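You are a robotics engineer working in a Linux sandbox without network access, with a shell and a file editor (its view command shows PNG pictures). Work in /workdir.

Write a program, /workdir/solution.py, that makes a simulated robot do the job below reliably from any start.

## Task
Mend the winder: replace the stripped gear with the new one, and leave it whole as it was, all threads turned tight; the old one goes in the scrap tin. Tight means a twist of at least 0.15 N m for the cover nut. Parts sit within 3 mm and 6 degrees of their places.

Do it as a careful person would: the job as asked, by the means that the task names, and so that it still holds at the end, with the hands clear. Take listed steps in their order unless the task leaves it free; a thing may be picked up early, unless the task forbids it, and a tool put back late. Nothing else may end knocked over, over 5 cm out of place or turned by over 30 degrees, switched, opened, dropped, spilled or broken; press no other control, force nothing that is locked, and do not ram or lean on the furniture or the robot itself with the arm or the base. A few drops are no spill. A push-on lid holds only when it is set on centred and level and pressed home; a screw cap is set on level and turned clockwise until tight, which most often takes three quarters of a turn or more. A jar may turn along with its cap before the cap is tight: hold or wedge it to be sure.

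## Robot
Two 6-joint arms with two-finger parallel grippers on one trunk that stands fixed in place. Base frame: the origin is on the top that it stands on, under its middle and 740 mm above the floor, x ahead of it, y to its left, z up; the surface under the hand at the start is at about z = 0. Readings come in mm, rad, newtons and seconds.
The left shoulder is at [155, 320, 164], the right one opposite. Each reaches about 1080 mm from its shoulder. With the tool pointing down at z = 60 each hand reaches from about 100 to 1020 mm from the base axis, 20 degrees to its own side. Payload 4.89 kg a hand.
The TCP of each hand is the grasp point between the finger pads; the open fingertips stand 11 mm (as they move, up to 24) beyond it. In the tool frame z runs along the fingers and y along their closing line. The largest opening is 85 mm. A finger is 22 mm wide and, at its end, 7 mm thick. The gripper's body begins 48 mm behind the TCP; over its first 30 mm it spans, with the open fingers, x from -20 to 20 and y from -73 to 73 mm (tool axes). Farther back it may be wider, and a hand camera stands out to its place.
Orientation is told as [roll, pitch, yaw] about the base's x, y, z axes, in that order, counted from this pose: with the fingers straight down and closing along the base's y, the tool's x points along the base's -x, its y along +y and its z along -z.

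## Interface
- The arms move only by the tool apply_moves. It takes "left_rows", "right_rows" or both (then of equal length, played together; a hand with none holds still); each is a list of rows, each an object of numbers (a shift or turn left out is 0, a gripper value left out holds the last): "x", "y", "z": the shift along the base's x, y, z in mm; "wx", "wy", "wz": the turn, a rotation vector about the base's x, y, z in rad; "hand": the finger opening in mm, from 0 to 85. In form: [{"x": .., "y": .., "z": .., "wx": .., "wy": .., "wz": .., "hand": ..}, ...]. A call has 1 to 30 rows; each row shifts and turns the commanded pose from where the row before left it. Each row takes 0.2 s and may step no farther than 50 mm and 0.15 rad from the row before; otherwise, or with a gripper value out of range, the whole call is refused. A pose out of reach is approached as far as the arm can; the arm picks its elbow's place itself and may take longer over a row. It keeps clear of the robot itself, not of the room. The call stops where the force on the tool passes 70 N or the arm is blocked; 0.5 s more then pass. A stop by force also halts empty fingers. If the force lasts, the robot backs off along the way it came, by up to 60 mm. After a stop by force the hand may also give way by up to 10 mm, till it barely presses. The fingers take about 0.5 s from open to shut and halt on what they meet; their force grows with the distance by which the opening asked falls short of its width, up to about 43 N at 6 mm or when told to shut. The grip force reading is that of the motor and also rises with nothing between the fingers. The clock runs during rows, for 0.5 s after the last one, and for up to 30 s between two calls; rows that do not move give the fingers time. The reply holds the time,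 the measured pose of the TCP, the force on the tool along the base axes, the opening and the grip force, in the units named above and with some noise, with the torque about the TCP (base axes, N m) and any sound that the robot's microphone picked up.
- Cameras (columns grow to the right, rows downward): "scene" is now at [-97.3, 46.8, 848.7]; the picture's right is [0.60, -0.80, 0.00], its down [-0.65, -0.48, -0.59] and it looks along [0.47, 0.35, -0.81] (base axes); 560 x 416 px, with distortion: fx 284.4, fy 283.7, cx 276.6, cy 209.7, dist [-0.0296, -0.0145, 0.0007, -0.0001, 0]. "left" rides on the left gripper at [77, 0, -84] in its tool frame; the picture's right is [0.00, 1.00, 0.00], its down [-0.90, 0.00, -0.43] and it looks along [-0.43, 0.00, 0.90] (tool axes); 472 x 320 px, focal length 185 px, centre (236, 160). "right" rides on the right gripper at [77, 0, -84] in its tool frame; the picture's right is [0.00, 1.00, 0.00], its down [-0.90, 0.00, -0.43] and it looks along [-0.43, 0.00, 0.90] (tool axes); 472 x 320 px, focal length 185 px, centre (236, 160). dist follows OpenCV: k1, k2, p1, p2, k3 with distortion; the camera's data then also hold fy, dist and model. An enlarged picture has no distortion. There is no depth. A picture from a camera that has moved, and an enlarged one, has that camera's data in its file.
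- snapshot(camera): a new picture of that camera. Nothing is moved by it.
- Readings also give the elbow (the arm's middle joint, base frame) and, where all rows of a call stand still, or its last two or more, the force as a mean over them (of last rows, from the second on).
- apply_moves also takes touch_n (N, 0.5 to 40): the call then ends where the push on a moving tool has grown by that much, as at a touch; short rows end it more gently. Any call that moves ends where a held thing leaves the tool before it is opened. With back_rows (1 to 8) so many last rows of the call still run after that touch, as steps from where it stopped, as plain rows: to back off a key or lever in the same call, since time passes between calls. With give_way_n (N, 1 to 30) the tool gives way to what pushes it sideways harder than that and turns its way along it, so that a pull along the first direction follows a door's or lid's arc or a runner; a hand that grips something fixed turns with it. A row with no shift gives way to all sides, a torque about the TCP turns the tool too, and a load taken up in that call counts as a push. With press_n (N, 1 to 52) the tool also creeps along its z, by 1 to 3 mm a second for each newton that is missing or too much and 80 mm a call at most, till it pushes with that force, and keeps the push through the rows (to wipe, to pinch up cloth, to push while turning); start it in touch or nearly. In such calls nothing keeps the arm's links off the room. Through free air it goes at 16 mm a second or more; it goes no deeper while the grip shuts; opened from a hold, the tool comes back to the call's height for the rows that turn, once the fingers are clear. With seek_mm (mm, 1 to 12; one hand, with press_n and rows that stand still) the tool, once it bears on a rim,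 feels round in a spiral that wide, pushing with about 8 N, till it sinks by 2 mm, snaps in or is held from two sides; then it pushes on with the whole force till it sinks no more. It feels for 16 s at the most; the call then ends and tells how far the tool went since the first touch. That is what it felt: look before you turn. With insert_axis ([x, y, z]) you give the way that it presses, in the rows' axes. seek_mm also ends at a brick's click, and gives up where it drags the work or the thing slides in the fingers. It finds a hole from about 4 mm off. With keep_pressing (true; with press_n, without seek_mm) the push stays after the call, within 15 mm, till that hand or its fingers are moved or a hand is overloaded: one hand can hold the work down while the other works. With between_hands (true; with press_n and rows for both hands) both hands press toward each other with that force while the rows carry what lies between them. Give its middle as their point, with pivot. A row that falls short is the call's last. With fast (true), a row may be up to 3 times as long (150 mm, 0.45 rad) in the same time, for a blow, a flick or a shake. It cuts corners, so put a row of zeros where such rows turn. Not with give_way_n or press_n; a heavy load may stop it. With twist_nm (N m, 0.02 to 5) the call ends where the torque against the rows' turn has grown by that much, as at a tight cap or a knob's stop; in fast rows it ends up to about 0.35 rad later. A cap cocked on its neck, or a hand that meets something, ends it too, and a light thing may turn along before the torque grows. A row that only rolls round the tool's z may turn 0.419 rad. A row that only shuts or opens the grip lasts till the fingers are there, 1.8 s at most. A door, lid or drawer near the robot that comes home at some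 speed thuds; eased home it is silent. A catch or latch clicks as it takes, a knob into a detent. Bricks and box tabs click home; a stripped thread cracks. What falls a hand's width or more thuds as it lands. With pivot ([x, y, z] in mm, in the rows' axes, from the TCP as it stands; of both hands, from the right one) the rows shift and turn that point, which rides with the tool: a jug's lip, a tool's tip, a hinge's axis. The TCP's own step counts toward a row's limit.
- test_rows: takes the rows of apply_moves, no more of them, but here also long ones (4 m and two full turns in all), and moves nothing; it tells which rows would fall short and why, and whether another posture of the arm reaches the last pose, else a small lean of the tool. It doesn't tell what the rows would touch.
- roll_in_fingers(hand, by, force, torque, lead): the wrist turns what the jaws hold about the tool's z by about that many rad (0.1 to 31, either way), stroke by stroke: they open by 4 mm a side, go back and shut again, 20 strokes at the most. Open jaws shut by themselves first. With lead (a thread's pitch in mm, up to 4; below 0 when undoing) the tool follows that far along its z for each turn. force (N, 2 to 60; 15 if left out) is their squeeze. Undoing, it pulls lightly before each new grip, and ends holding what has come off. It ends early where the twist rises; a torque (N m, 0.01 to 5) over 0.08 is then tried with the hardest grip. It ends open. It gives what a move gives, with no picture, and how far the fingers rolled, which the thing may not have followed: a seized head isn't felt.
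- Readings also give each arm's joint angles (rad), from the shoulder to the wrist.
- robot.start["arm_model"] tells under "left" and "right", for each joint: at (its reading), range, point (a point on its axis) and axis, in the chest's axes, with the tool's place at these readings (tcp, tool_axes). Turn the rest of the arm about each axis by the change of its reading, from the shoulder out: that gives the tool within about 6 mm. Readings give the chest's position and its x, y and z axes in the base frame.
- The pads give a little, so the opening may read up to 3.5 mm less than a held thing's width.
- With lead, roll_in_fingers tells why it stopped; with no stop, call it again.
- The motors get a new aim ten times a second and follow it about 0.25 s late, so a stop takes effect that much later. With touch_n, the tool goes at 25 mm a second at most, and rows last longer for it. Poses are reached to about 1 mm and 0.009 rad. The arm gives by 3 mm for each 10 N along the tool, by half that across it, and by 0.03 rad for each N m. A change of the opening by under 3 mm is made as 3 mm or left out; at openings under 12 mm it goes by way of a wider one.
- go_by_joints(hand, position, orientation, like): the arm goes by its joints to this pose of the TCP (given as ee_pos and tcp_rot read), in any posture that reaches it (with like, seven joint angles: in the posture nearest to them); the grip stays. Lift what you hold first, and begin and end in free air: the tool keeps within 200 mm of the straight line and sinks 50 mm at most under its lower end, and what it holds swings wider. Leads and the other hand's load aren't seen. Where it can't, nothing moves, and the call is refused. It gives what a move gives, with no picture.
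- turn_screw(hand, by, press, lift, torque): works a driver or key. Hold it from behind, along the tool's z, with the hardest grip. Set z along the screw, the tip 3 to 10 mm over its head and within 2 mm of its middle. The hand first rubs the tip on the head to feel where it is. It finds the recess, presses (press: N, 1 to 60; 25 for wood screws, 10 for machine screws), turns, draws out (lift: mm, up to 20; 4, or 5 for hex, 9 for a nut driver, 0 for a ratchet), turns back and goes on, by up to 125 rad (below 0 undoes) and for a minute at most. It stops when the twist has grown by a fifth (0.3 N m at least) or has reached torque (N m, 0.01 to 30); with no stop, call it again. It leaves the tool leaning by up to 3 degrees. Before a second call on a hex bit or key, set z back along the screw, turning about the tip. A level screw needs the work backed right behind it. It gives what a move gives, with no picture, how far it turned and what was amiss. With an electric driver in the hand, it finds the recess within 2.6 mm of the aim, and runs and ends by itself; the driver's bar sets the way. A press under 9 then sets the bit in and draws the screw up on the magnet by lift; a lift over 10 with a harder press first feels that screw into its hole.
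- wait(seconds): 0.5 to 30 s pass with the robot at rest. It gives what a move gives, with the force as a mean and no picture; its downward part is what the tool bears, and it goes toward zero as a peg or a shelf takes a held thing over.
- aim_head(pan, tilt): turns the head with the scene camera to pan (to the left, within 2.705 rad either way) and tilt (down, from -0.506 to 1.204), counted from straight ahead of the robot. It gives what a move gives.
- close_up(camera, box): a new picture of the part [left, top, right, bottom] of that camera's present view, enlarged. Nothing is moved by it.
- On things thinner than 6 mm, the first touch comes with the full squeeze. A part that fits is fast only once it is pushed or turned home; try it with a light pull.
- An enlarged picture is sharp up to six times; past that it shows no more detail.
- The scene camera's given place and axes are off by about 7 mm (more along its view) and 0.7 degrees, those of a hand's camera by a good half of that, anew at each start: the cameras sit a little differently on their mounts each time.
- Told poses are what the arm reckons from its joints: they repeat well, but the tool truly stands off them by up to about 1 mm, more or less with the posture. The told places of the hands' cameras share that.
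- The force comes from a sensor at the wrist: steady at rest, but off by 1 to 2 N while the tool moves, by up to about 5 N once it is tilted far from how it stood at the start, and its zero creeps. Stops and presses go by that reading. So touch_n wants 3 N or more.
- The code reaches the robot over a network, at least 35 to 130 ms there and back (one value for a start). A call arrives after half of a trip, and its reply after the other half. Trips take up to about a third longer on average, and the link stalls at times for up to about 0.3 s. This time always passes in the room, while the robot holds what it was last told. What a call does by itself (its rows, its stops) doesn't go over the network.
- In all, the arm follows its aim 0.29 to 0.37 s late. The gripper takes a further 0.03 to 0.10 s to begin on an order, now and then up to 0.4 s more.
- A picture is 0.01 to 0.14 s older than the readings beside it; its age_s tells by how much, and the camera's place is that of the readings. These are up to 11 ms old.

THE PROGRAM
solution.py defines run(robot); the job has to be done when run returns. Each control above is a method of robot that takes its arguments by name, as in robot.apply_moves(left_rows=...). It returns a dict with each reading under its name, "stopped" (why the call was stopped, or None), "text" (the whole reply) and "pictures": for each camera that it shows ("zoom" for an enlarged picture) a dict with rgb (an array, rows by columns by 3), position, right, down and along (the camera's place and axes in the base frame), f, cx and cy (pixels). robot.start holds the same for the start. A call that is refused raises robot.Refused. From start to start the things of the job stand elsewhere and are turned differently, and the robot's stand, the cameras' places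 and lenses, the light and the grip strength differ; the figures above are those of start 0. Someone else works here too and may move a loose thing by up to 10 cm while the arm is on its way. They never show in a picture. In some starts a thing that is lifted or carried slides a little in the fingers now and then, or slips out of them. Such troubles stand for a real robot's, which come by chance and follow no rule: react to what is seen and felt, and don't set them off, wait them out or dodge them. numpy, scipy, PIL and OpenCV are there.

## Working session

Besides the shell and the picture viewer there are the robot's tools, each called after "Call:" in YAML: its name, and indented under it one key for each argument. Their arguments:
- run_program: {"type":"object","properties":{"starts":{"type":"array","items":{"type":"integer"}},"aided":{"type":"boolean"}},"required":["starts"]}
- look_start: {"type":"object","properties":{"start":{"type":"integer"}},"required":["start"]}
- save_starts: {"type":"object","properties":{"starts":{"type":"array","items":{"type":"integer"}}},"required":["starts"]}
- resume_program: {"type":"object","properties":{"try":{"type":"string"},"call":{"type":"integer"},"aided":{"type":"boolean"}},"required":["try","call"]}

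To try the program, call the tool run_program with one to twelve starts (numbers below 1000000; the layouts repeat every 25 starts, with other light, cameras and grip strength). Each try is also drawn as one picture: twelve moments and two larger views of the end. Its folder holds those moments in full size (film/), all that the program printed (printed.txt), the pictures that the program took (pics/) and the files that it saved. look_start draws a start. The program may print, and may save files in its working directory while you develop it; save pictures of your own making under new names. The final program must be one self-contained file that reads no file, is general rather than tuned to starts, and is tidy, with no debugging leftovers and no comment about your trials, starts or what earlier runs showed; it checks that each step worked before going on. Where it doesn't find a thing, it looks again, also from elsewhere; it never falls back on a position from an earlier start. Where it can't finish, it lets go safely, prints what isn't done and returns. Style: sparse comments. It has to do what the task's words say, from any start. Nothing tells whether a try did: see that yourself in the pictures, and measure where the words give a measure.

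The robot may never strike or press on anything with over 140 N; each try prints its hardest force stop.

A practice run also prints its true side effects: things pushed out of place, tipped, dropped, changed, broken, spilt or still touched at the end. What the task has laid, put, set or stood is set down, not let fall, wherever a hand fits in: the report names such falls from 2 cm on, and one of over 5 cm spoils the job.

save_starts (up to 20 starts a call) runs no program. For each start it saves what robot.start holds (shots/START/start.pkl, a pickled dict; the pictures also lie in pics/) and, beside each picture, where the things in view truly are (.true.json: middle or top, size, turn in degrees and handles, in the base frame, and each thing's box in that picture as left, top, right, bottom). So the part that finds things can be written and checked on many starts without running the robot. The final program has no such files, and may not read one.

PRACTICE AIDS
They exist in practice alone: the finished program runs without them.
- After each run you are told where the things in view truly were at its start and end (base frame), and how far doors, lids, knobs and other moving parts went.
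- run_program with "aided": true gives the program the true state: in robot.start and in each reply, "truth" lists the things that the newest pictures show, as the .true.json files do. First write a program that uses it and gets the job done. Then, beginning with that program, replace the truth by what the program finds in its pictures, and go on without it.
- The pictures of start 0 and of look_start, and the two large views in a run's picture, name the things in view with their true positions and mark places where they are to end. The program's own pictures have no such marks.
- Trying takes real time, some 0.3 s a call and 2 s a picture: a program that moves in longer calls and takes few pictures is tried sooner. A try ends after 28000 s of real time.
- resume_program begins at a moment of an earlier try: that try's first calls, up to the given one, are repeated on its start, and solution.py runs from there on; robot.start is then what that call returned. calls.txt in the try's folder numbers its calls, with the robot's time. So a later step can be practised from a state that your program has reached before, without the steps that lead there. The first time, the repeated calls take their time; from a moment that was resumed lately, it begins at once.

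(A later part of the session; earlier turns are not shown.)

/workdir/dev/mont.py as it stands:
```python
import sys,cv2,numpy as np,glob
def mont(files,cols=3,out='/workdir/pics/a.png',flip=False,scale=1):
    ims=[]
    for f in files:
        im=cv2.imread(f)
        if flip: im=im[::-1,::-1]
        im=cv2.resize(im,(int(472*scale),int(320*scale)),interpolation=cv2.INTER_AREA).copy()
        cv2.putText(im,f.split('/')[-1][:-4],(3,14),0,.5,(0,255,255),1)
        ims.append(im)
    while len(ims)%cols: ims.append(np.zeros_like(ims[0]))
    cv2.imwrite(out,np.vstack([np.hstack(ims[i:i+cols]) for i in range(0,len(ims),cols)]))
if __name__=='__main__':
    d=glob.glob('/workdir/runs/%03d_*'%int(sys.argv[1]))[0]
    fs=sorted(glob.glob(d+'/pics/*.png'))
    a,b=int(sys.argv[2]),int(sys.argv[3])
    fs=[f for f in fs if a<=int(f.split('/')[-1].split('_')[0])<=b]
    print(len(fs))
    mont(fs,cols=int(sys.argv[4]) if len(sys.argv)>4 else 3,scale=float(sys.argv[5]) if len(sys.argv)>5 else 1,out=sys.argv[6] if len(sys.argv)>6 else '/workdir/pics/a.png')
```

View /workdir/pics/a.png

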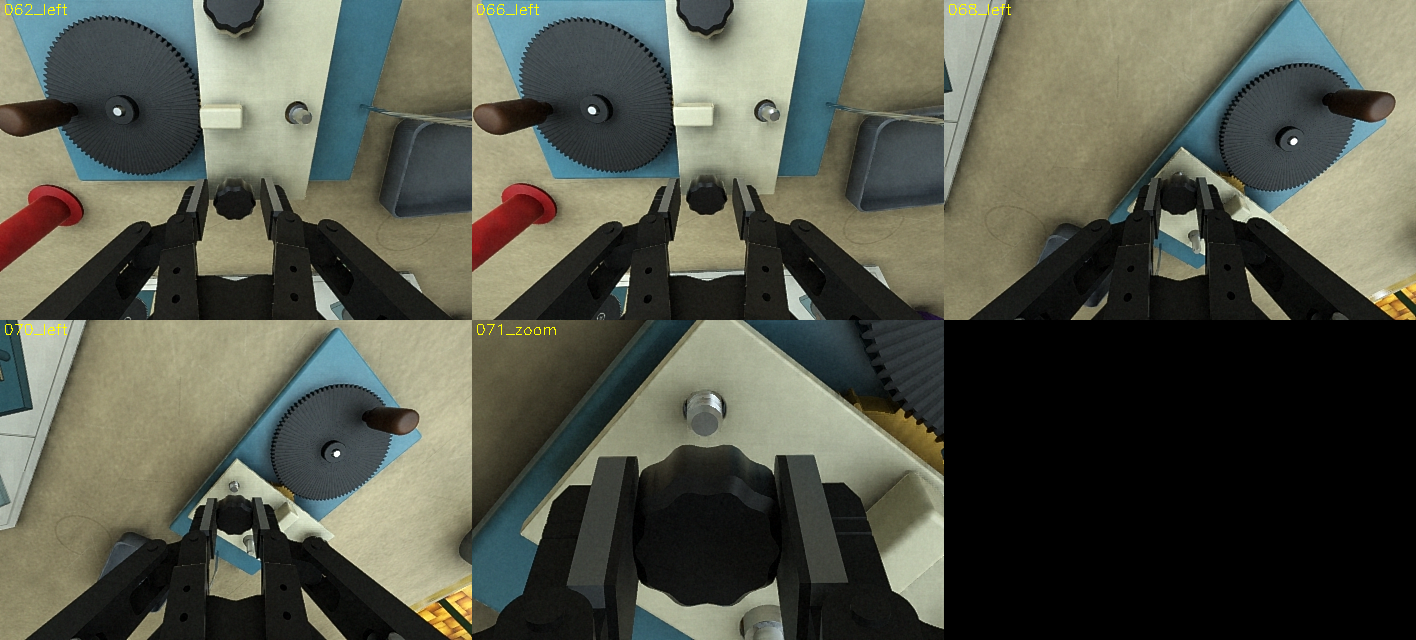

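Call:
run_program:
  starts: [0,2,5]
  aided: true

```text
start 0: the program ran to its end; ended at 44 s after 43 calls; force stops 0; side effects: none; picture: runs/009_start0/film.png
truly, at the start (base frame, mm): crank wheel middle [310.0, 170.0, 46.0], turned -90.0 degrees; spindle pinion middle [310.0, 290.0, 43.0], turned -90.0 degrees; gear middle [363.0, 36.0, 11.0], turned 36.0 degrees; gear cover middle [310.0, 267.0, 55.0], turned -90.0 degrees; cover nut middle [256.0, 250.0, 58.0], turned -90.0 degrees; cover nut middle [364.0, 250.0, 58.0], turned -90.0 degrees; winding core middle [310.0, 290.0, 91.0], turned -90.0 degrees; stripped gear middle [310.0, 250.0, 31.0], turned -90.0 degrees; scrap tin top [346.0, 542.0, 4.0], turned -62.0 degrees; leaflet middle [632.0, 275.0, 133.0], turned -92.0 degrees; ball winder middle [310.0, 235.0, 55.0], turned -90.0 degrees; scrap tin middle [346.0, 542.0, 12.0], turned -62.0 degrees; practice yarn middle [690.0, 600.0, 44.0], turned -76.0 degrees; spares box middle [690.0, 790.0, 60.0], turned -86.0 degrees
truly, at the end (base frame, mm): crank wheel middle [310.0, 170.0, 46.0], turned -90.0 degrees; gear middle [363.0, 36.0, 11.0], turned 36.0 degrees; gear cover middle [310.0, 267.0, 55.0], turned -90.0 degrees; cover nut middle [256.0, 250.0, 58.0], turned -90.0 degrees; cover nut middle [364.0, 250.0, 58.0], turned -90.0 degrees; winding core middle [310.0, 290.0, 91.0], turned -90.0 degrees; stripped gear middle [310.0, 250.0, 31.0], turned -90.0 degrees; scrap tin top [346.0, 542.0, 4.0], turned -62.0 degrees; ball winder middle [310.0, 235.0, 55.0], turned -90.0 degrees; scrap tin middle [346.0, 542.0, 12.0], turned -62.0 degrees; leaflet middle [632.0, 275.0, 133.0], turned -92.0 degrees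; spares box middle [690.0, -320.0, 60.0], turned -93.0 degrees
 -0.002, 0.0] F [ 0.  -0.1  0.7] [0.01 0.01 0.01] q6 0.122 None
n 1 dt 0.9 err [-0.3  0.  -0.4] [0.0, -0.002, 0.0] F [-0.3  0.   0.4] [-0.02 -0.05  0.01] q6 0.124 None
n 1 dt 0.9 err [ 0.1  0.1 -0.2] [0.0, -0.002, 0.0] F [-0.2  0.  -0.3] [-0.01 -0.04  0.01] q6 0.124 None
n 1 dt 0.8 err [-0.3  0.1 -0.7] [0.0, -0.002, 0.0] F [-0.1  0.4  0.2] [-0.07  0.    0.02] q6 0.124 None
n 1 dt 0.9 err [-1.   0.1 -0.3] [0.0, -0.002, 0.0] F [-0.4  0.   0.1] [-0.02 -0.05  0.  ] q6 0.124 None
   closed loop [-0.7  0.   0.4]
n 1 dt 0.9 err [-0.  0.  0.] [0.0, -0.002, 0.0] F [-0.3  0.4  0. ] [-0.08 -0.04 -0.01] q6 0.124 None
   closed loop [ 1.  -0.1  0.3]
n 1 dt 0.9 err [-0.3  0.  -0.6] [0.0, -0.002, 0.0] F [ 0.   0.7 -0.1] [-0.1  -0.01 -0.01] q6 0.124 None
   closed loop [-0.3  0.  -0.6]
n 4 dt 1.5 err [-0.2  0.  -0.7] [0.0, -0.002, 0.001] F [-0.1  0.3  0. ] [-0.04 -0.02  0.  ] q6 1.625 None
n 8 dt 2.3 err [-0.2 -0.1 -0.2] [-0.002, -0.002, 0.001] F [-0.5  0.5  0. ] [-0.07 -0.06  0.01] q6 -1.377 None
n 3 dt 1.3 err [-0.1 -0.2 -0.3] [-0.002, -0.002, -0.001] F [-0.1  0.1 -0.4] [-0.01  0.    0.01] q6 -2.377 None
n 12 dt 3.1 err [-0.1  0.  -0.6] [0.004, 0.0, 0.005] F [ 0.1 -0.3  0. ] [0.05 0.01 0.  ] q6 2.527 None
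fast 0.45 2.7 t 29.6 p [340.  249.6 174.2] rpy [0.0, 0.0, -2.098] F [-0.2  0.2  0. ] M [-0.03 -0.03  0.01] gap 85.2 gf 0.1 stop None
row 1 steps farther than a row can; nothing moved
row 1 steps farther than a row can; nothing moved
roll+z 1.4 t 33.7 p [340.  249.6 174.7] rpy [0.002, -0.005, 1.199] F [-0.2  0.4 -0.4] M [-0.06 -0.02  0.  ] gap 85.2 gf 0.1 stop None
roll+hand 1.3 t 35.0 p [340.  249.6 174.6] rpy [0.002, 0.002, 0.002] F [-0.6  0.7 -0.2] M [-0.09 -0.08  0.  ] gap 40.0 gf 0.0 stop None
hand 1.1 t 36.1 p [340.  249.6 174.5] rpy [0.002, 0.002, 0.002] F [-0.4  1.  -0.1] M [-0.14 -0.05  0.01] gap 25.2 gf 0.1 stop None
hand 1.0 t 37.1 p [340.  249.6 174.5] rpy [0.002, 0.002, 0.002] F [-0.2  0.8 -0.4] M [-0.11 -0.02  0.01] gap 35.2 gf 0.1 stop None
hand 1.1 t 38.2 p [340.  249.6 174.5] rpy [0.002, 0.002, 0.002] F [-0.4  0.7 -0.2] M [-0.1  -0.05  0.01] gap 25.2 gf 0.0 stop None
hand 1.1 t 39.3 p [340.  249.6 174.5] rpy [0.002, 0.002, 0.002] F [-0.2  0.7  0. ] M [-0.09 -0.04  0.01] gap 0.0 gf 32.3 stop None
 t 43.5 p [309.4 290.4 170. ] rpy [0.002, 0.0, -1.574] F [-0.2  0.4 -0.3] M [-0.05 -0.03  0.  ] gap 60.4 gf 0.1 stop None
every row is in reach
0.5 0 every row is in reach
0.5 1.57 every row is in reach
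0.7 0 every row is in reach
0.7 1.57 every row is in reach

start 2: the program ran to its end; ended at 46 s after 43 calls; force stops 0; side effects: none; picture: runs/009_start2/film.png
truly, at the start (base frame, mm): crank wheel middle [260.0, 170.0, 46.0], turned -90.0 degrees; gear middle [387.0, 176.0, 11.0], turned -85.0 degrees; gear cover middle [260.0, 267.0, 55.0], turned -90.0 degrees; cover nut middle [206.0, 250.0, 58.0], turned -90.0 degrees; cover nut middle [314.0, 250.0, 58.0], turned -90.0 degrees; winding core middle [260.0, 290.0, 91.0], turned -90.0 degrees; stripped gear middle [260.0, 250.0, 31.0], turned -90.0 degrees; scrap tin top [355.0, 493.0, 4.0], turned -121.0 degrees; scrap tin middle [355.0, 493.0, 12.0], turned -121.0 degrees; leaflet middle [553.0, 263.0, 133.0], turned -88.0 degrees; ball winder middle [260.0, 235.0, 55.0], turned -90.0 degrees; practice yarn middle [640.0, 600.0, 44.0], turned -76.0 degrees
truly, at the end (base frame, mm): crank wheel middle [260.0, 170.0, 46.0], turned -90.0 degrees; gear middle [387.0, 176.0, 11.0], turned -85.0 degrees; gear cover middle [260.0, 267.0, 55.0], turned -90.0 degrees; cover nut middle [206.0, 250.0, 58.0], turned -90.0 degrees; cover nut middle [314.0, 250.0, 58.0], turned -90.0 degrees; winding core middle [260.0, 290.0, 91.0], turned -90.0 degrees; stripped gear middle [260.0, 250.0, 31.0], turned -90.0 degrees; scrap tin top [355.0, 493.0, 4.0], turned -121.0 degrees; ball winder middle [260.0, 235.0, 55.0], turned -90.0 degrees; scrap tin middle [355.0, 493.0, 12.0], turned -121.0 degrees; leaflet middle [553.0, 263.0, 133.0], turned -88.0 degrees; spares box middle [640.0, -320.0, 60.0], turned -93.0 degrees
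0.1  0.4  0. ] [-0.05 -0.02  0.  ] q6 0.148 None
   closed loop [ 0.4 -0.2  0.4]
n 1 dt 0.9 err [ 0.4 -0.1  0.2] [-0.002, 0.0, 0.0] F [0.  0.3 0.3] [-0.03  0.   -0.01] q6 0.148 None
   closed loop [ 0.6 -0.2 -0.6]
n 4 dt 1.6 err [-0.1  0.5 -0.1] [0.002, 0.0, 0.001] F [0.4 0.4 0.7] [-0.04  0.06  0.  ] q6 1.649 None
n 8 dt 2.6 err [-0.   0.3  0.4] [-0.002, -0.002, -0.004] F [-0.1  0.6  0.3] [-0.08 -0.01 -0.01] q6 -1.36 None
n 3 dt 1.5 err [0.1 0.2 0.2] [-0.003, -0.003, -0.004] F [0.  0.6 0.4] [-0.07 -0.01 -0.01] q6 -2.356 None
n 12 dt 3.1 err [ 0.1  0.5 -0.4] [0.002, -0.003, 0.005] F [-0.2  0.2  0.2] [-0.02 -0.04 -0.01] q6 2.553 None
fast 0.45 2.9 t 30.8 p [290.  250.1 174. ] rpy [0.002, 0.0, -2.099] F [-0.4  0.4  0.3] M [-0.05 -0.04 -0.01] gap 85.3 gf 0.2 stop None
row 1 steps farther than a row can; nothing moved
row 1 steps farther than a row can; nothing moved
roll+z 1.5 t 35.1 p [290.  250.2 174.3] rpy [0.0, -0.002, 1.201] F [0.6 0.3 0.4] M [-0.03  0.09 -0.01] gap 85.3 gf 0.1 stop None
roll+hand 1.4 t 36.5 p [289.9 250.2 174. ] rpy [-0.002, -0.002, 0.0] F [-0.4  0.  -0.1] M [ 0.01 -0.06 -0.01] gap 40.0 gf 0.1 stop None
hand 1.1 t 37.6 p [289.9 250.5 174.7] rpy [-0.002, -0.002, 0.0] F [-0.3  0.3 -0.2] M [-0.04 -0.04  0.  ] gap 25.2 gf 0.0 stop None
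hand 1.2 t 38.8 p [289.9 250.4 174.6] rpy [-0.002, -0.002, 0.0] F [-0.3  0.3 -0.2] M [-0.04 -0.04 -0.01] gap 35.1 gf 0.0 stop None
hand 1.1 t 39.9 p [289.9 250.4 174.6] rpy [-0.002, -0.002, 0.0] F [-0.2  0.1 -0.3] M [ 0.   -0.03 -0.01] gap 25.2 gf 0.0 stop None
hand 1.2 t 41.1 p [289.9 250.4 174.5] rpy [-0.002, -0.002, 0.0] F [-0.3 -0.2 -0.4] M [ 0.03 -0.04 -0.01] gap 0.0 gf 35.1 stop None
 t 45.5 p [259.7 289.7 170. ] rpy [0.0, 0.0, -1.572] F [0.1 0.3 0.3] M [-0.04  0.    0.  ] gap 60.8 gf 0.0 stop None
every row is in reach
0.5 0 right hand would fall short: row 2, 3 (row 2: the arm would meet the robot's body; short by 17.0 mm and 0.0 rad; another posture of the arm reaches the last pose)
0.5 1.57 right hand would fall short: row 2, 3 (row 2: the arm would meet the robot's body; short by 35.0 mm and 0.0 rad; another posture of the arm reaches the last pose)
0.7 0 right hand would fall short: row 2, 3, 4, 5, 6, 7, 8 (row 2: the arm would meet the robot's body; short by 38.0 mm and 0.0 rad; another posture of the arm reaches the last pose)
0.7 1.57 right hand would fall short: row 2, 3 (row 2: the arm would meet the robot's body; short by 48.0 mm and 0.0 rad; another posture of the arm reaches the last pose)

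start 5: the program ran to its end; ended at 47 s after 43 calls; force stops 0; side effects: none; picture: runs/009_start5/film.png
truly, at the start (base frame, mm): crank wheel middle [310.0, 70.0, 46.0], turned -90.0 degrees; gear middle [181.0, -79.0, 11.0], turned 135.0 degrees; gear cover middle [310.0, 167.0, 55.0], turned -90.0 degrees; cover nut middle [256.0, 150.0, 58.0], turned -90.0 degrees; cover nut middle [364.0, 150.0, 58.0], turned -90.0 degrees; winding core middle [310.0, 190.0, 91.0], turned -90.0 degrees; stripped gear middle [310.0, 150.0, 31.0], turned -90.0 degrees; scrap tin top [365.0, 361.0, 4.0], turned -83.0 degrees; spares box middle [690.0, 690.0, 60.0], turned -86.0 degrees; practice yarn middle [690.0, 500.0, 44.0], turned -76.0 degrees; leaflet middle [634.0, 183.0, 133.0], turned -88.0 degrees; scrap tin middle [365.0, 361.0, 12.0], turned -83.0 degrees; ball winder middle [310.0, 135.0, 55.0], turned -90.0 degrees
truly, at the end (base frame, mm): crank wheel middle [310.0, 70.0, 46.0], turned -90.0 degrees; gear middle [181.0, -79.0, 11.0], turned 135.0 degrees; gear cover middle [310.0, 167.0, 55.0], turned -90.0 degrees; cover nut middle [256.0, 150.0, 58.0], turned -90.0 degrees; cover nut middle [364.0, 150.0, 58.0], turned -90.0 degrees; winding core middle [310.0, 190.0, 91.0], turned -90.0 degrees; stripped gear middle [310.0, 150.0, 31.0], turned -90.0 degrees; scrap tin top [365.0, 361.0, 4.0], turned -83.0 degrees; ball winder middle [310.0, 135.0, 55.0], turned -90.0 degrees; scrap tin middle [365.0, 361.0, 12.0], turned -83.0 degrees; leaflet middle [634.0, 183.0, 133.0], turned -88.0 degrees; spares box middle [690.0, -420.0, 60.0], turned -93.0 degrees
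.2] [0.01 0.   0.03] q6 0.412 None
n 1 dt 0.9 err [0.2 0.  0.6] [0.002, -0.003, -0.002] F [ 0.3 -0.4  0. ] [0.03 0.04 0.01] q6 0.414 None
n 1 dt 1.0 err [ 0.1 -0.1  0.5] [0.002, -0.003, -0.002] F [-0.1 -0.3  0.4] [ 0.02 -0.01  0.  ] q6 0.414 None
n 1 dt 0.9 err [-0.  -0.1  0.4] [0.002, -0.003, -0.002] F [-0.4  0.5  0.1] [-0.09 -0.07  0.01] q6 0.414 None
n 1 dt 1.0 err [-0.2 -0.4  0.9] [0.002, -0.003, -0.002] F [ 0.1 -0.2  0.3] [ 0.02  0.   -0.01] q6 0.415 None
   closed loop [-0.2 -0.3  0.5]
n 1 dt 1.0 err [-0.6  0.3  0.1] [0.002, -0.003, -0.002] F [-0.3 -0.8  0.3] [ 0.11 -0.05  0.  ] q6 0.414 None
   closed loop [-0.4  0.7 -0.8]
n 1 dt 0.9 err [-0.7 -0.2  0.4] [0.002, -0.003, -0.002] F [ 0.2 -0.6  0.8] [0.08 0.   0.01] q6 0.415 None
   closed loop [-0.1 -0.5  0.3]
n 4 dt 1.7 err [-0.6 -0.2  0.2] [0.004, 0.002, -0.001] F [0.4 0.1 0.6] [-0.02  0.04  0.03] q6 1.915 None
n 8 dt 2.6 err [-0.2 -0.1  0.2] [0.003, -0.005, -0.003] F [-0.1 -0.3  0.4] [ 0.04 -0.04  0.01] q6 -1.087 None
n 3 dt 1.4 err [-0.3 -0.3  0.2] [0.005, -0.002, -0.004] F [ 0.1 -0.1  0.9] [0.01 0.01 0.02] q6 -2.091 None
n 12 dt 3.2 err [-0.2 -0.3 -0. ] [0.005, -0.002, -0.002] F [-0.2 -0.3 -0.1] [ 0.03 -0.04  0.02] q6 2.81 None
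fast 0.45 2.8 t 31.7 p [340.3 149.1 175.3] rpy [0.002, 0.0, -2.101] F [ 0.4  0.  -0.6] M [-0.01  0.04  0.01] gap 85.2 gf 0.0 stop None
row 1 steps farther than a row can; nothing moved
row 1 steps farther than a row can; nothing moved
roll+z 1.5 t 36.0 p [340.2 149.7 175.8] rpy [0.003, -0.002, 1.194] F [-0.6  0.4  0.8] M [-0.08 -0.09  0.03] gap 85.2 gf 0.1 stop None
roll+hand 1.4 t 37.4 p [340.3 149.8 175.6] rpy [0.004, -0.007, -0.002] F [0.1 0.2 0.1] M [-0.02  0.    0.01] gap 40.3 gf 0.1 stop None
hand 1.1 t 38.5 p [340.3 149.8 175.6] rpy [0.004, -0.007, -0.002] F [-0.1  0.1  0.4] M [ 0.   -0.02  0.02] gap 25.2 gf 0.1 stop None
hand 1.2 t 39.7 p [340.3 149.8 175.6] rpy [0.004, -0.007, -0.002] F [-0.3 -0.3  0.3] M [ 0.06 -0.06  0.02] gap 35.3 gf 0.0 stop None
hand 0.9 t 40.6 p [340.3 149.8 175.6] rpy [0.004, -0.007, -0.002] F [-0.2 -0.1  0. ] M [ 0.02 -0.05  0.01] gap 25.2 gf 0.0 stop None
hand 1.2 t 41.8 p [340.3 149.8 175.6] rpy [0.004, -0.007, -0.002] F [-0.3  0.   0. ] M [ 0.   -0.06  0.02] gap 0.0 gf 30.4 stop None
 t 46.1 p [310.  189.7 169.8] rpy [0.0, 0.0, -1.567] F [ 0.3 -0.4  0.7] M [0.05 0.03 0.01] gap 60.5 gf 0.0 stop None
every row is in reach
0.5 0 every row is in reach
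0.5 1.57 every row is in reach
0.7 0 every row is in reach
0.7 1.57 every row is in reach
```

```bash
cd /workdir; for d in runs/009* runs/01*; do echo $d; ls -l --time-style=full-iso $d | awk '{print $7,$9}' | grep -E "printed|solution|film$"; done; cat runs/009*/printed.txt
```

```text
runs/009_start0
22:25:08.346091276 film
22:24:53.477025050 printed.txt
22:22:39.258968160 solution.py
runs/009_start2
22:25:15.354090962 film
22:24:58.450091721 printed.txt
22:22:38.328022142 solution.py
runs/009_start5
22:25:20.390090735 film
22:25:05.195081237 printed.txt
22:22:40.369080488 solution.py
runs/01*
n 8 dt 5.0 err [-1.2  0.4 -0.2] [0.003, -0.002, 0.0] F [ 0.3 -0.1  0.1] [-0.01  0.05  0.02] q6 0.115 None
n 3 dt 1.3 err [-0.5  0.4 -0.2] [0.0, 0.0, 0.0] F [0.  0.5 0.4] [-0.06  0.    0.01] q6 0.124 None
n 1 dt 0.9 err [-0.3  0.4 -0.7] [0.0, -0.002, 0.0] F [-0.2  0.5  0.5] [-0.06 -0.03  0.  ] q6 0.124 None
n 1 dt 0.9 err [-0.3  0.4 -0.6] [0.0, -0.002, 0.0] F [-0.3  0.4  0.6] [-0.05 -0.03  0.01] q6 0.124 None
n 1 dt 0.9 err [-0.3  0.4 -0.6] [0.0, -0.002, 0.0] F [-0.2  0.3  0.5] [-0.03 -0.03  0.01] q6 0.124 None
n 1 dt 0.9 err [-0.6  0.4 -0.6] [0.0, -0.002, 0.0] F [0.  0.2 0.4] [-0.02  0.    0.02] q6 0.124 None
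n 1 dt 0.9 err [-0.9  0.4 -0.6] [0.0, -0.002, 0.0] F [-0.2  0.4  0.4] [-0.06 -0.03  0.  ] q6 0.124 None
n 1 dt 0.8 err [-0.3  0.2 -0.3] [0.0, -0.002, 0.0] F [0.1 0.  0.7] [-0.01  0.01  0.01] q6 0.124 None
n 1 dt 0.9 err [-0.4 -0.3 -0.3] [0.0, -0.002, 0.0] F [-0.1  0.   0.8] [ 0.   -0.01  0.01] q6 0.124 None
n 1 dt 0.9 err [-0.6 -0.2 -0.5] [0.0, -0.002, 0.0] F [ 0.  -0.1  0.7] [0.01 0.01 0.01] q6 0.122 None
n 1 dt 0.9 err [-0.3  0.  -0.4] [0.0, -0.002, 0.0] F [-0.3  0.   0.4] [-0.02 -0.05  0.01] q6 0.124 None
n 1 dt 0.9 err [ 0.1  0.1 -0.2] [0.0, -0.002, 0.0] F [-0.2  0.  -0.3] [-0.01 -0.04  0.01] q6 0.124 None
n 1 dt 0.8 err [-0.3  0.1 -0.7] [0.0, -0.002, 0.0] F [-0.1  0.4  0.2] [-0.07  0.    0.02] q6 0.124 None
n 1 dt 0.9 err [-1.   0.1 -0.3] [0.0, -0.002, 0.0] F [-0.4  0.   0.1] [-0.02 -0.05  0.  ] q6 0.124 None
   closed loop [-0.7  0.   0.4]
n 1 dt 0.9 err [-0.  0.  0.] [0.0, -0.002, 0.0] F [-0.3  0.4  0. ] [-0.08 -0.04 -0.01] q6 0.124 None
   closed loop [ 1.  -0.1  0.3]
n 1 dt 0.9 err [-0.3  0.  -0.6] [0.0, -0.002, 0.0] F [ 0.   0.7 -0.1] [-0.1  -0.01 -0.01] q6 0.124 None
   closed loop [-0.3  0.  -0.6]
n 4 dt 1.5 err [-0.2  0.  -0.7] [0.0, -0.002, 0.001] F [-0.1  0.3  0. ] [-0.04 -0.02  0.  ] q6 1.625 None
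n 8 dt 2.3 err [-0.2 -0.1 -0.2] [-0.002, -0.002, 0.001] F [-0.5  0.5  0. ] [-0.07 -0.06  0.01] q6 -1.377 None
n 3 dt 1.3 err [-0.1 -0.2 -0.3] [-0.002, -0.002, -0.001] F [-0.1  0.1 -0.4] [-0.01  0.    0.01] q6 -2.377 None
n 12 dt 3.1 err [-0.1  0.  -0.6] [0.004, 0.0, 0.005] F [ 0.1 -0.3  0. ] [0.05 0.01 0.  ] q6 2.527 None
fast 0.45 2.7 t 29.6 p [340.  249.6 174.2] rpy [0.0, 0.0, -2.098] F [-0.2  0.2  0. ] M [-0.03 -0.03  0.01] gap 85.2 gf 0.1 stop None
row 1 steps farther than a row can; nothing moved
row 1 steps farther than a row can; nothing moved
roll+z 1.4 t 33.7 p [340.  249.6 174.7] rpy [0.002, -0.005, 1.199] F [-0.2  0.4 -0.4] M [-0.06 -0.02  0.  ] gap 85.2 gf 0.1 stop None
roll+hand 1.3 t 35.0 p [340.  249.6 174.6] rpy [0.002, 0.002, 0.002] F [-0.6  0.7 -0.2] M [-0.09 -0.08  0.  ] gap 40.0 gf 0.0 stop None
hand 1.1 t 36.1 p [340.  249.6 174.5] rpy [0.002, 0.002, 0.002] F [-0.4  1.  -0.1] M [-0.14 -0.05  0.01] gap 25.2 gf 0.1 stop None
hand 1.0 t 37.1 p [340.  249.6 174.5] rpy [0.002, 0.002, 0.002] F [-0.2  0.8 -0.4] M [-0.11 -0.02  0.01] gap 35.2 gf 0.1 stop None
hand 1.1 t 38.2 p [340.  249.6 174.5] rpy [0.002, 0.002, 0.002] F [-0.4  0.7 -0.2] M [-0.1  -0.05  0.01] gap 25.2 gf 0.0 stop None
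hand 1.1 t 39.3 p [340.  249.6 174.5] rpy [0.002, 0.002, 0.002] F [-0.2  0.7  0. ] M [-0.09 -0.04  0.01] gap 0.0 gf 32.3 stop None
 t 43.5 p [309.4 290.4 170. ] rpy [0.002, 0.0, -1.574] F [-0.2  0.4 -0.3] M [-0.05 -0.03  0.  ] gap 60.4 gf 0.1 stop None
every row is in reach
0.5 0 every row is in reach
0.5 1.57 every row is in reach
0.7 0 every row is in reach
0.7 1.57 every row is in reach
n 5 dt 4.3 err [-0.9  0.   0.4] [0.004, 0.0, 0.0] F [0.3 0.8 0.5] [-0.11  0.06  0.01] q6 0.136 None
n 3 dt 1.4 err [-0.2  0.6  0.4] [0.0, 0.002, 0.0] F [0.3 0.6 0.2] [-0.08  0.04  0.01] q6 0.147 None
n 1 dt 1.1 err [-0.2  0.6  0.6] [-0.002, 0.0, 0.0] F [0.1 0.3 0.3] [-0.03  0.01  0.01] q6 0.147 None
n 1 dt 0.9 err [-0.2  0.6  0.6] [-0.002, 0.0, 0.0] F [0.2 0.5 0.3] [-0.06  0.03  0.  ] q6 0.147 None
n 1 dt 1.0 err [-0.2  0.6  0.6] [-0.002, 0.0, 0.0] F [0.2 0.5 0.4] [-0.07  0.02  0.01] q6 0.147 None
n 1 dt 0.9 err [-0.5  0.6  0.6] [-0.002, 0.0, 0.0] F [-0.2  0.6  0.5] [-0.08 -0.04  0.01] q6 0.147 None
n 1 dt 1.0 err [-0.8  0.6  0.6] [-0.002, 0.0, 0.0] F [0.4 0.4 0.4] [-0.05  0.06  0.01] q6 0.147 None
n 1 dt 0.9 err [-1.1  0.6  0.6] [-0.002, 0.0, 0.0] F [0.1 0.8 0.5] [-0.1   0.01  0.01] q6 0.147 None
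n 1 dt 1.0 err [-0.2  0.3  0.6] [-0.002, 0.0, 0.0] F [-0.1  0.2 -0.2] [-0.02 -0.03  0.  ] q6 0.145 None
n 1 dt 0.9 err [-0.2 -0.2  0.5] [-0.002, 0.0, 0.0] F [-0.3  0.3  0.1] [-0.03 -0.05  0.  ] q6 0.145 None
n 1 dt 1.0 err [-0.2  0.8  0.5] [-0.002, 0.0, 0.0] F [-0.3  0.2  0.1] [-0.01 -0.04  0.  ] q6 0.145 None
n 1 dt 0.9 err [-0.3 -0.3  0.6] [0.0, 0.0, 0.0] F [0.  0.3 0.1] [-0.02 -0.01 -0.01] q6 0.15 None
n 1 dt 1.0 err [-0.5 -0.4  0.1] [-0.002, 0.0, 0.0] F [0.  0.3 0.5] [-0.04  0.01  0.  ] q6 0.148 None
n 1 dt 0.9 err [-0.6  0.3  0.4] [-0.002, 0.0, 0.0] F [-0.1  0.6  0.1] [-0.07 -0.02  0.  ] q6 0.145 None
   closed loop [-0.1  0.7  0.3]
n 1 dt 1.0 err [-0.2  0.1  0.8] [0.0, 0.0, 0.0] F [-0.1  0.4  0. ] [-0.05 -0.02  0.  ] q6 0.148 None
   closed loop [ 0.4 -0.2  0.4]
n 1 dt 0.9 err [ 0.4 -0.1  0.2] [-0.002, 0.0, 0.0] F [0.  0.3 0.3] [-0.03  0.   -0.01] q6 0.148 None
   closed loop [ 0.6 -0.2 -0.6]
n 4 dt 1.6 err [-0.1  0.5 -0.1] [0.002, 0.0, 0.001] F [0.4 0.4 0.7] [-0.04  0.06  0.  ] q6 1.649 None
n 8 dt 2.6 err [-0.   0.3  0.4] [-0.002, -0.002, -0.004] F [-0.1  0.6  0.3] [-0.08 -0.01 -0.01] q6 -1.36 None
n 3 dt 1.5 err [0.1 0.2 0.2] [-0.003, -0.003, -0.004] F [0.  0.6 0.4] [-0.07 -0.01 -0.01] q6 -2.356 None
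n 12 dt 3.1 err [ 0.1  0.5 -0.4] [0.002, -0.003, 0.005] F [-0.2  0.2  0.2] [-0.02 -0.04 -0.01] q6 2.553 None
fast 0.45 2.9 t 30.8 p [290.  250.1 174. ] rpy [0.002, 0.0, -2.099] F [-0.4  0.4  0.3] M [-0.05 -0.04 -0.01] gap 85.3 gf 0.2 stop None
row 1 steps farther than a row can; nothing moved
row 1 steps farther than a row can; nothing moved
roll+z 1.5 t 35.1 p [290.  250.2 174.3] rpy [0.0, -0.002, 1.201] F [0.6 0.3 0.4] M [-0.03  0.09 -0.01] gap 85.3 gf 0.1 stop None
roll+hand 1.4 t 36.5 p [289.9 250.2 174. ] rpy [-0.002, -0.002, 0.0] F [-0.4  0.  -0.1] M [ 0.01 -0.06 -0.01] gap 40.0 gf 0.1 stop None
hand 1.1 t 37.6 p [289.9 250.5 174.7] rpy [-0.002, -0.002, 0.0] F [-0.3  0.3 -0.2] M [-0.04 -0.04  0.  ] gap 25.2 gf 0.0 stop None
hand 1.2 t 38.8 p [289.9 250.4 174.6] rpy [-0.002, -0.002, 0.0] F [-0.3  0.3 -0.2] M [-0.04 -0.04 -0.01] gap 35.1 gf 0.0 stop None
hand 1.1 t 39.9 p [289.9 250.4 174.6] rpy [-0.002, -0.002, 0.0] F [-0.2  0.1 -0.3] M [ 0.   -0.03 -0.01] gap 25.2 gf 0.0 stop None
hand 1.2 t 41.1 p [289.9 250.4 174.5] rpy [-0.002, -0.002, 0.0] F [-0.3 -0.2 -0.4] M [ 0.03 -0.04 -0.01] gap 0.0 gf 35.1 stop None
 t 45.5 p [259.7 289.7 170. ] rpy [0.0, 0.0, -1.572] F [0.1 0.3 0.3] M [-0.04  0.    0.  ] gap 60.8 gf 0.0 stop None
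every row is in reach
0.5 0 right hand would fall short: row 2, 3 (row 2: the arm would meet the robot's body; short by 17.0 mm and 0.0 rad; another posture of the arm reaches the last pose)
0.5 1.57 right hand would fall short: row 2, 3 (row 2: the arm would meet the robot's body; short by 35.0 mm and 0.0 rad; another posture of the arm reaches the last pose)
0.7 0 right hand would fall short: row 2, 3, 4, 5, 6, 7, 8 (row 2: the arm would meet the robot's body; short by 38.0 mm and 0.0 rad; another posture of the arm reaches the last pose)
0.7 1.57 right hand would fall short: row 2, 3 (row 2: the arm would meet the robot's body; short by 48.0 mm and 0.0 rad; another posture of the arm reaches the last pose)
n 10 dt 5.1 err [-0.8 -0.4  1. ] [0.002, -0.003, -0.002] F [-0.2  0.9 -0.4] [-0.17 -0.03  0.03] q6 0.386 None
n 3 dt 1.5 err [-0.2 -0.3  0.7] [0.002, -0.003, -0.002] F [ 0.7 -0.3  0.8] [0.02 0.08 0.02] q6 0.415 None
n 1 dt 1.0 err [-0.1 -0.2  0.5] [0.002, -0.003, -0.002] F [ 0.2 -0.1  1.1] [0.01 0.02 0.02] q6 0.415 None
n 1 dt 1.0 err [-0.1 -0.2  0.5] [0.002, -0.003, -0.002] F [0.3 0.1 1.1] [-0.02  0.03  0.02] q6 0.415 None
n 1 dt 0.9 err [-0.1 -0.2  0.5] [0.002, -0.003, -0.002] F [ 0.2 -0.1  1.1] [0.   0.01 0.02] q6 0.415 None
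n 1 dt 1.0 err [-0.4 -0.2  0.5] [0.002, -0.003, -0.002] F [ 0.4 -0.3  1. ] [0.04 0.04 0.02] q6 0.415 None
n 1 dt 0.9 err [-0.7 -0.2  0.5] [0.002, -0.003, -0.002] F [ 0.1 -0.1  1.3] [ 0.   -0.01  0.02] q6 0.415 None
n 1 dt 1.0 err [ 0.1 -0.1  0.6] [0.002, -0.003, -0.002] F [-0.4 -0.2  1.2] [ 0.02 -0.07  0.02] q6 0.414 None
n 1 dt 0.9 err [-0.  -0.6  0.6] [0.002, -0.003, -0.002] F [-0.5 -0.1  1.1] [ 0.01 -0.09  0.03] q6 0.414 None
n 1 dt 1.0 err [-0.2  0.1  0.6] [0.002, -0.003, -0.002] F [ 0.1 -0.2  1.2] [0.01 0.   0.03] q6 0.412 None
n 1 dt 0.9 err [0.2 0.  0.6] [0.002, -0.003, -0.002] F [ 0.3 -0.4  0. ] [0.03 0.04 0.01] q6 0.414 None
n 1 dt 1.0 err [ 0.1 -0.1  0.5] [0.002, -0.003, -0.002] F [-0.1 -0.3  0.4] [ 0.02 -0.01  0.  ] q6 0.414 None
n 1 dt 0.9 err [-0.  -0.1  0.4] [0.002, -0.003, -0.002] F [-0.4  0.5  0.1] [-0.09 -0.07  0.01] q6 0.414 None
n 1 dt 1.0 err [-0.2 -0.4  0.9] [0.002, -0.003, -0.002] F [ 0.1 -0.2  0.3] [ 0.02  0.   -0.01] q6 0.415 None
   closed loop [-0.2 -0.3  0.5]
n 1 dt 1.0 err [-0.6  0.3  0.1] [0.002, -0.003, -0.002] F [-0.3 -0.8  0.3] [ 0.11 -0.05  0.  ] q6 0.414 None
   closed loop [-0.4  0.7 -0.8]
n 1 dt 0.9 err [-0.7 -0.2  0.4] [0.002, -0.003, -0.002] F [ 0.2 -0.6  0.8] [0.08 0.   0.01] q6 0.415 None
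   closed loop [-0.1 -0.5  0.3]
n 4 dt 1.7 err [-0.6 -0.2  0.2] [0.004, 0.002, -0.001] F [0.4 0.1 0.6] [-0.02  0.04  0.03] q6 1.915 None
n 8 dt 2.6 err [-0.2 -0.1  0.2] [0.003, -0.005, -0.003] F [-0.1 -0.3  0.4] [ 0.04 -0.04  0.01] q6 -1.087 None
n 3 dt 1.4 err [-0.3 -0.3  0.2] [0.005, -0.002, -0.004] F [ 0.1 -0.1  0.9] [0.01 0.01 0.02] q6 -2.091 None
n 12 dt 3.2 err [-0.2 -0.3 -0. ] [0.005, -0.002, -0.002] F [-0.2 -0.3 -0.1] [ 0.03 -0.04  0.02] q6 2.81 None
fast 0.45 2.8 t 31.7 p [340.3 149.1 175.3] rpy [0.002, 0.0, -2.101] F [ 0.4  0.  -0.6] M [-0.01  0.04  0.01] gap 85.2 gf 0.0 stop None
row 1 steps farther than a row can; nothing moved
row 1 steps farther than a row can; nothing moved
roll+z 1.5 t 36.0 p [340.2 149.7 175.8] rpy [0.003, -0.002, 1.194] F [-0.6  0.4  0.8] M [-0.08 -0.09  0.03] gap 85.2 gf 0.1 stop None
roll+hand 1.4 t 37.4 p [340.3 149.8 175.6] rpy [0.004, -0.007, -0.002] F [0.1 0.2 0.1] M [-0.02  0.    0.01] gap 40.3 gf 0.1 stop None
hand 1.1 t 38.5 p [340.3 149.8 175.6] rpy [0.004, -0.007, -0.002] F [-0.1  0.1  0.4] M [ 0.   -0.02  0.02] gap 25.2 gf 0.1 stop None
hand 1.2 t 39.7 p [340.3 149.8 175.6] rpy [0.004, -0.007, -0.002] F [-0.3 -0.3  0.3] M [ 0.06 -0.06  0.02] gap 35.3 gf 0.0 stop None
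hand 0.9 t 40.6 p [340.3 149.8 175.6] rpy [0.004, -0.007, -0.002] F [-0.2 -0.1  0. ] M [ 0.02 -0.05  0.01] gap 25.2 gf 0.0 stop None
hand 1.2 t 41.8 p [340.3 149.8 175.6] rpy [0.004, -0.007, -0.002] F [-0.3  0.   0. ] M [ 0.   -0.06  0.02] gap 0.0 gf 30.4 stop None
 t 46.1 p [310.  189.7 169.8] rpy [0.0, 0.0, -1.567] F [ 0.3 -0.4  0.7] M [0.05 0.03 0.01] gap 60.5 gf 0.0 stop None
every row is in reach
0.5 0 every row is in reach
0.5 1.57 every row is in reach
0.7 0 every row is in reach
0.7 1.57 every row is in reachls: cannot access 'runs/01*': No such file or directory
```

```bash
cd /workdir
cat > dev/lib1.py <<'EOF'
import numpy as np, cv2, math, pickle
from scipy.spatial.transform import Rotation as Rot
np.set_printoptions(precision=2,suppress=True,linewidth=200)
DOWN=np.diag([-1.,1.,-1.])
def rot(rpy): return Rot.from_euler('xyz',rpy).as_matrix()
CNT=[0]
class Arm:
    def __init__(s,robot,side):
        s.robot=robot; s.side=side; s.r=robot.start
        s.c=s.p.copy(); s.yaw=float(s.g('tcp_rot')[2])
    def g(s,k): return np.array(s.r[s.side+'_'+k])
    @property
    def p(s): return s.g('ee_pos')
    @property
    def R(s): return rot(s.g('tcp_rot'))
    @property
    def q6(s): return float(s.g('joint angles')[6])
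    def show(s,tag=''):
        ex=[l for l in s.r['text'].split('\n') if not l.startswith(('left_','right_','clock','chest','head pan','left joints','right joints','stopped in'))]
        print(tag,'t',s.r['clock'],'p',s.p,'e',(s.p-s.c).round(1),'rpy',np.round(s.g('tcp_rot'),3).tolist(),'F',s.g('force'),'Mz',s.g('moment')[2],'gap',s.g('finger_gap'),s.g('grasp_force'),(s.r['stopped'] or '')[:90].replace('stopped in ','').replace(' hand',''),ex or '')
    def rows(s,rows,**k):
        for i in range(0,len(rows),30):
            s.r=s.robot.apply_moves(**{s.side+'_rows':rows[i:i+30]},**k)
        for r in rows:
            s.c=s.c+[r.get(a,0) for a in 'xyz']; s.yaw+=r.get('wz',0)
        return s.r
    def go(s,*ways,hand=None,still=0,step=49,**k):
        rows=[]; c=s.c; yaw=s.yaw
        for w in ways:
            d=np.array(w[:3],float)-c; dy=w[3]-yaw if len(w)>3 else 0
            n=max(1,math.ceil(np.linalg.norm(d)/step),math.ceil(abs(dy)/ROLL[0]))
            rows+=[dict(x=d[0]/n,y=d[1]/n,z=d[2]/n,wz=dy/n) for i in range(n)]
            c=c+d; yaw+=dy
        if hand is not None: rows[0]['hand']=hand
        return s.rows(rows+[{'x':0}]*still,**k)
    def fine(s,p,tol=.35):
        for i in range(3):
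            e=np.array(p)-s.p
            if np.hypot(*e[:2])<tol: break
            s.rows([dict(x=e[0],y=e[1],z=-.3)])
    def touch(s,dz,n=4):
        k=max(1,math.ceil(abs(dz)/3)); s.rows([{'z':dz/k}]*k,touch_n=n)
        if s.r['stopped']: s.c[2]=s.p[2]
        return bool(s.r['stopped'])
    def grip(s,w): return s.rows([{'hand':w}])
    def keep(s,tag,r,key):
        CNT[0]+=1; p=dict(r['pictures'][key]); p.update(tcp=s.p,rpy=s.g('tcp_rot'),gap=s.g('finger_gap'),truth=r.get('truth'),tag=tag)
        pickle.dump(p,open('v%03d_%s.pkl'%(CNT[0],tag),'wb')); s.truth=r.get('truth'); return p
    def snap(s,tag): return s.keep(tag,s.robot.snapshot(camera=s.side),s.side)
    def zoom(s,tag,P,z=4):
        Rt=s.R@DOWN; c=s.p+Rt@[77,0,-84]
        v=Rt.T@(np.array(P)-c)
        x,y,d=v[1],v@[-.904,0,-.428],v@[-.428,0,.904]
        u,v=236+185*x/d,160+185*y/d
        w,h=236/z,160/z
        u=min(max(u,w),472-w); v=min(max(v,h),320-h)
        return s.keep(tag,s.robot.close_up(camera=s.side,box=[u-w,v-h,u+w,v+h]),'zoom')
    def T(s,name,near=None,show=True):
        ts=[t for t in s.truth if t['name']==name and 'centre' in t]
        if not ts: print('   no',name); return None
        t=ts[0] if near is None else min(ts,key=lambda t:np.linalg.norm(np.array(t['centre'])[:2]-near[:2]))
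        if show: print('   T',name,t['centre'],t['yaw'],t['tilt'])
        return np.array(t['centre'],float)
ROLL=[.149]
def truth(r,name): return [t for t in r['truth'] if t['name']==name and 'centre' in t]
EOF
cat > dev/e5.py <<'EOF'
H=math.pi/2
def run(robot):
    L=Arm(robot,'left'); R=Arm(robot,'right')
    w=truth(robot.start,'ball winder')[0]['centre']; X,Y=w[0],w[1]+15
    G=np.array(truth(robot.start,'gear')[0]['centre'])
    R.go([400,-200,330])
    try:
        L.rows([dict(z=20,y=-20,wz=.3),dict(wz=-.3)]); ROLL[0]=.415; print('roll+move ok')
    except robot.Refused as e: print(e)
    L.go([X-20,Y,330]); L.snap('survey0')
    L.go([X,Y-40,330,H]); L.snap('survey1')
    L.go([X,Y+40,190,H]); L.snap('cal1'); L.zoom('cal1z',[X,Y,48],1.8)
    L.go([X+60,Y,190,0]); L.snap('cal0'); L.zoom('cal0z',[X,Y,48],1.8)
    L.go([X,Y-40,190,-H]); L.snap('cal2'); L.zoom('cal2z',[X,Y,48],1.8)
    L.go([X,Y+40,190],[X,Y+40,104],hand=55); L.grip(0); L.show('core')
    tilt=.55; ax=np.array([0,math.sin(tilt),-math.cos(tilt)])
    tip=np.array([X,Y-7,66+4.])
    tgt=tip-24*ax
    d=tgt-ax*90-R.c; n=math.ceil(np.linalg.norm(d)/49)
    R.rows([dict(x=d[0]/n,y=d[1]/n,z=d[2]/n,wx=tilt/n,hand=0)]*n); R.go(tgt+[0,0,6]); R.show('R over')
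    R.touch(-14,5); R.show('R touch')
    R.rows([{'z':-5},{'z':0},{'z':0}]); R.show('R press')
    L.r=R.r; L.snap('hold'); robot.snapshot(camera='scene')
    for i in range(6):
        L.rows([{'z':2}]*2); L.show('pull'); print('    RF',L.r['right_force'])
        if 'pop' in L.r['text']: break
    R.go(R.c+[0,0,10],tgt-ax*90); R.rows([dict(x=-d[0]/n,y=-d[1]/n,z=-d[2]/n,wx=-tilt/n)]*n)
    L.r=R.r
    L.go([X,Y+40,135]); L.snap('coreheld'); L.zoom('coreheldz',L.p+[0,0,-20],2); L.T('winding core'); L.T('ball winder')
    spots=[np.array(p) for p in ([X+130,Y+20],[X-130,Y-60],[X+130,Y-60],[X-130,Y-140],[X+130,Y-140],[X+60,Y-215],[X-40,Y-215],[X+130,Y-215]) if np.linalg.norm(p-G[:2])>90]
    cs=min([np.array(p) for p in ([X+60,Y-300],[X-60,Y-300],[X+130,Y-330])if np.linalg.norm(p-G[:2])>100],key=lambda p:-p[1])
    L.go([X+60,Y-20,150],[*cs,150],[*cs,58]); L.touch(-12); L.show('core down'); L.grip(60); L.go([*cs,150]); L.snap('coreset'); L.T('winding core')
    for k,sx in enumerate((54,-54)):
        L.go([X+sx+40,Y,135,0],hand=38); L.snap('nut'); L.zoom('nutz',[X+sx,Y,68],6); N=L.T('cover nut',np.array([X+sx,Y]))
        y0=L.yaw-L.q6-2.88
        L.go([N[0],N[1],100,y0],[N[0],N[1],77]); L.fine([N[0],N[1],77]); L.show('at nut')
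        for i in range(9):
            L.rows([{'hand':0 if i==0 else 23}]+[{'wz':.41,'z':.082}]*14); L.show('stroke')
            if i>=4:
                z=L.c[2]
                if not L.touch(5,5): L.show('free'); break
                L.show('held'); L.rows([{'z':z-L.c[2]}])
            L.rows([{'hand':34}]+[{'wz':-.41}]*14)
        L.go([N[0],N[1],112]); L.go([N[0],N[1],112,0]); L.snap('nutheld'); L.zoom('nutheldz',L.p+[0,0,-8],5); L.T('cover nut',L.p); L.zoom('studz',[N[0],N[1],57],6)
        s=spots[k]
        L.go([*s,115],[*s,33]); L.touch(-12); L.show('nut down'); L.grip(40); L.go([*s,120]); L.snap('nutset'); L.zoom('nutsetz',[*s,20],6); L.T('cover nut',s)
    L.go([X,Y+10,140,H],hand=35); L.snap('cover'); L.zoom('coverz',[X,Y+10,48],2); C=L.T('gear cover'); X,Y=C[0],C[1]-17
    L.go([X,Y-7,100],[X,Y-7,76]); L.show('at tab'); L.grip(0); L.show('tab'); L.snap('covergrip')
    L.go([X,Y-7,106],step=15); L.show('lift'); L.snap('coverheld'); L.T('gear cover')
    vs=max([np.array(p) for p in ([X-80,Y-215],[X+70,Y-215],[X,Y-215])],key=lambda p:min(np.linalg.norm(p-q) for q in (G[:2],spots[0],spots[1],cs)))
    L.go([X,Y-7,120],[*vs,120],[*vs,40]); L.touch(-14); L.show('cover down'); L.grip(35); L.go([*vs,130]); L.snap('coverset'); L.T('gear cover')
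    L.go([X,Y+40,120]); L.snap('old'); L.zoom('oldz',[X,Y,35],3.5); L.T('stripped gear')
    L.go([X,Y,100],[X,Y,58]); L.show('at hub'); L.grip(0); L.show('hub'); L.go([X,Y,110],step=15); L.show('lift'); L.snap('oldheld'); L.zoom('oldheldz',L.p+[0,0,-25],3); L.T('stripped gear')
    L.go([X,Y+60,150]); L.snap('pin'); L.zoom('pinz',[X,Y,35],4)
    L.go([G[0]+40,G[1],150,0]); L.snap('new'); L.zoom('newz',[G[0],G[1],15],5); L.T('gear')
EOF
cat dev/lib1.py dev/e5.py > solution.py
```

```text
(no output)
```

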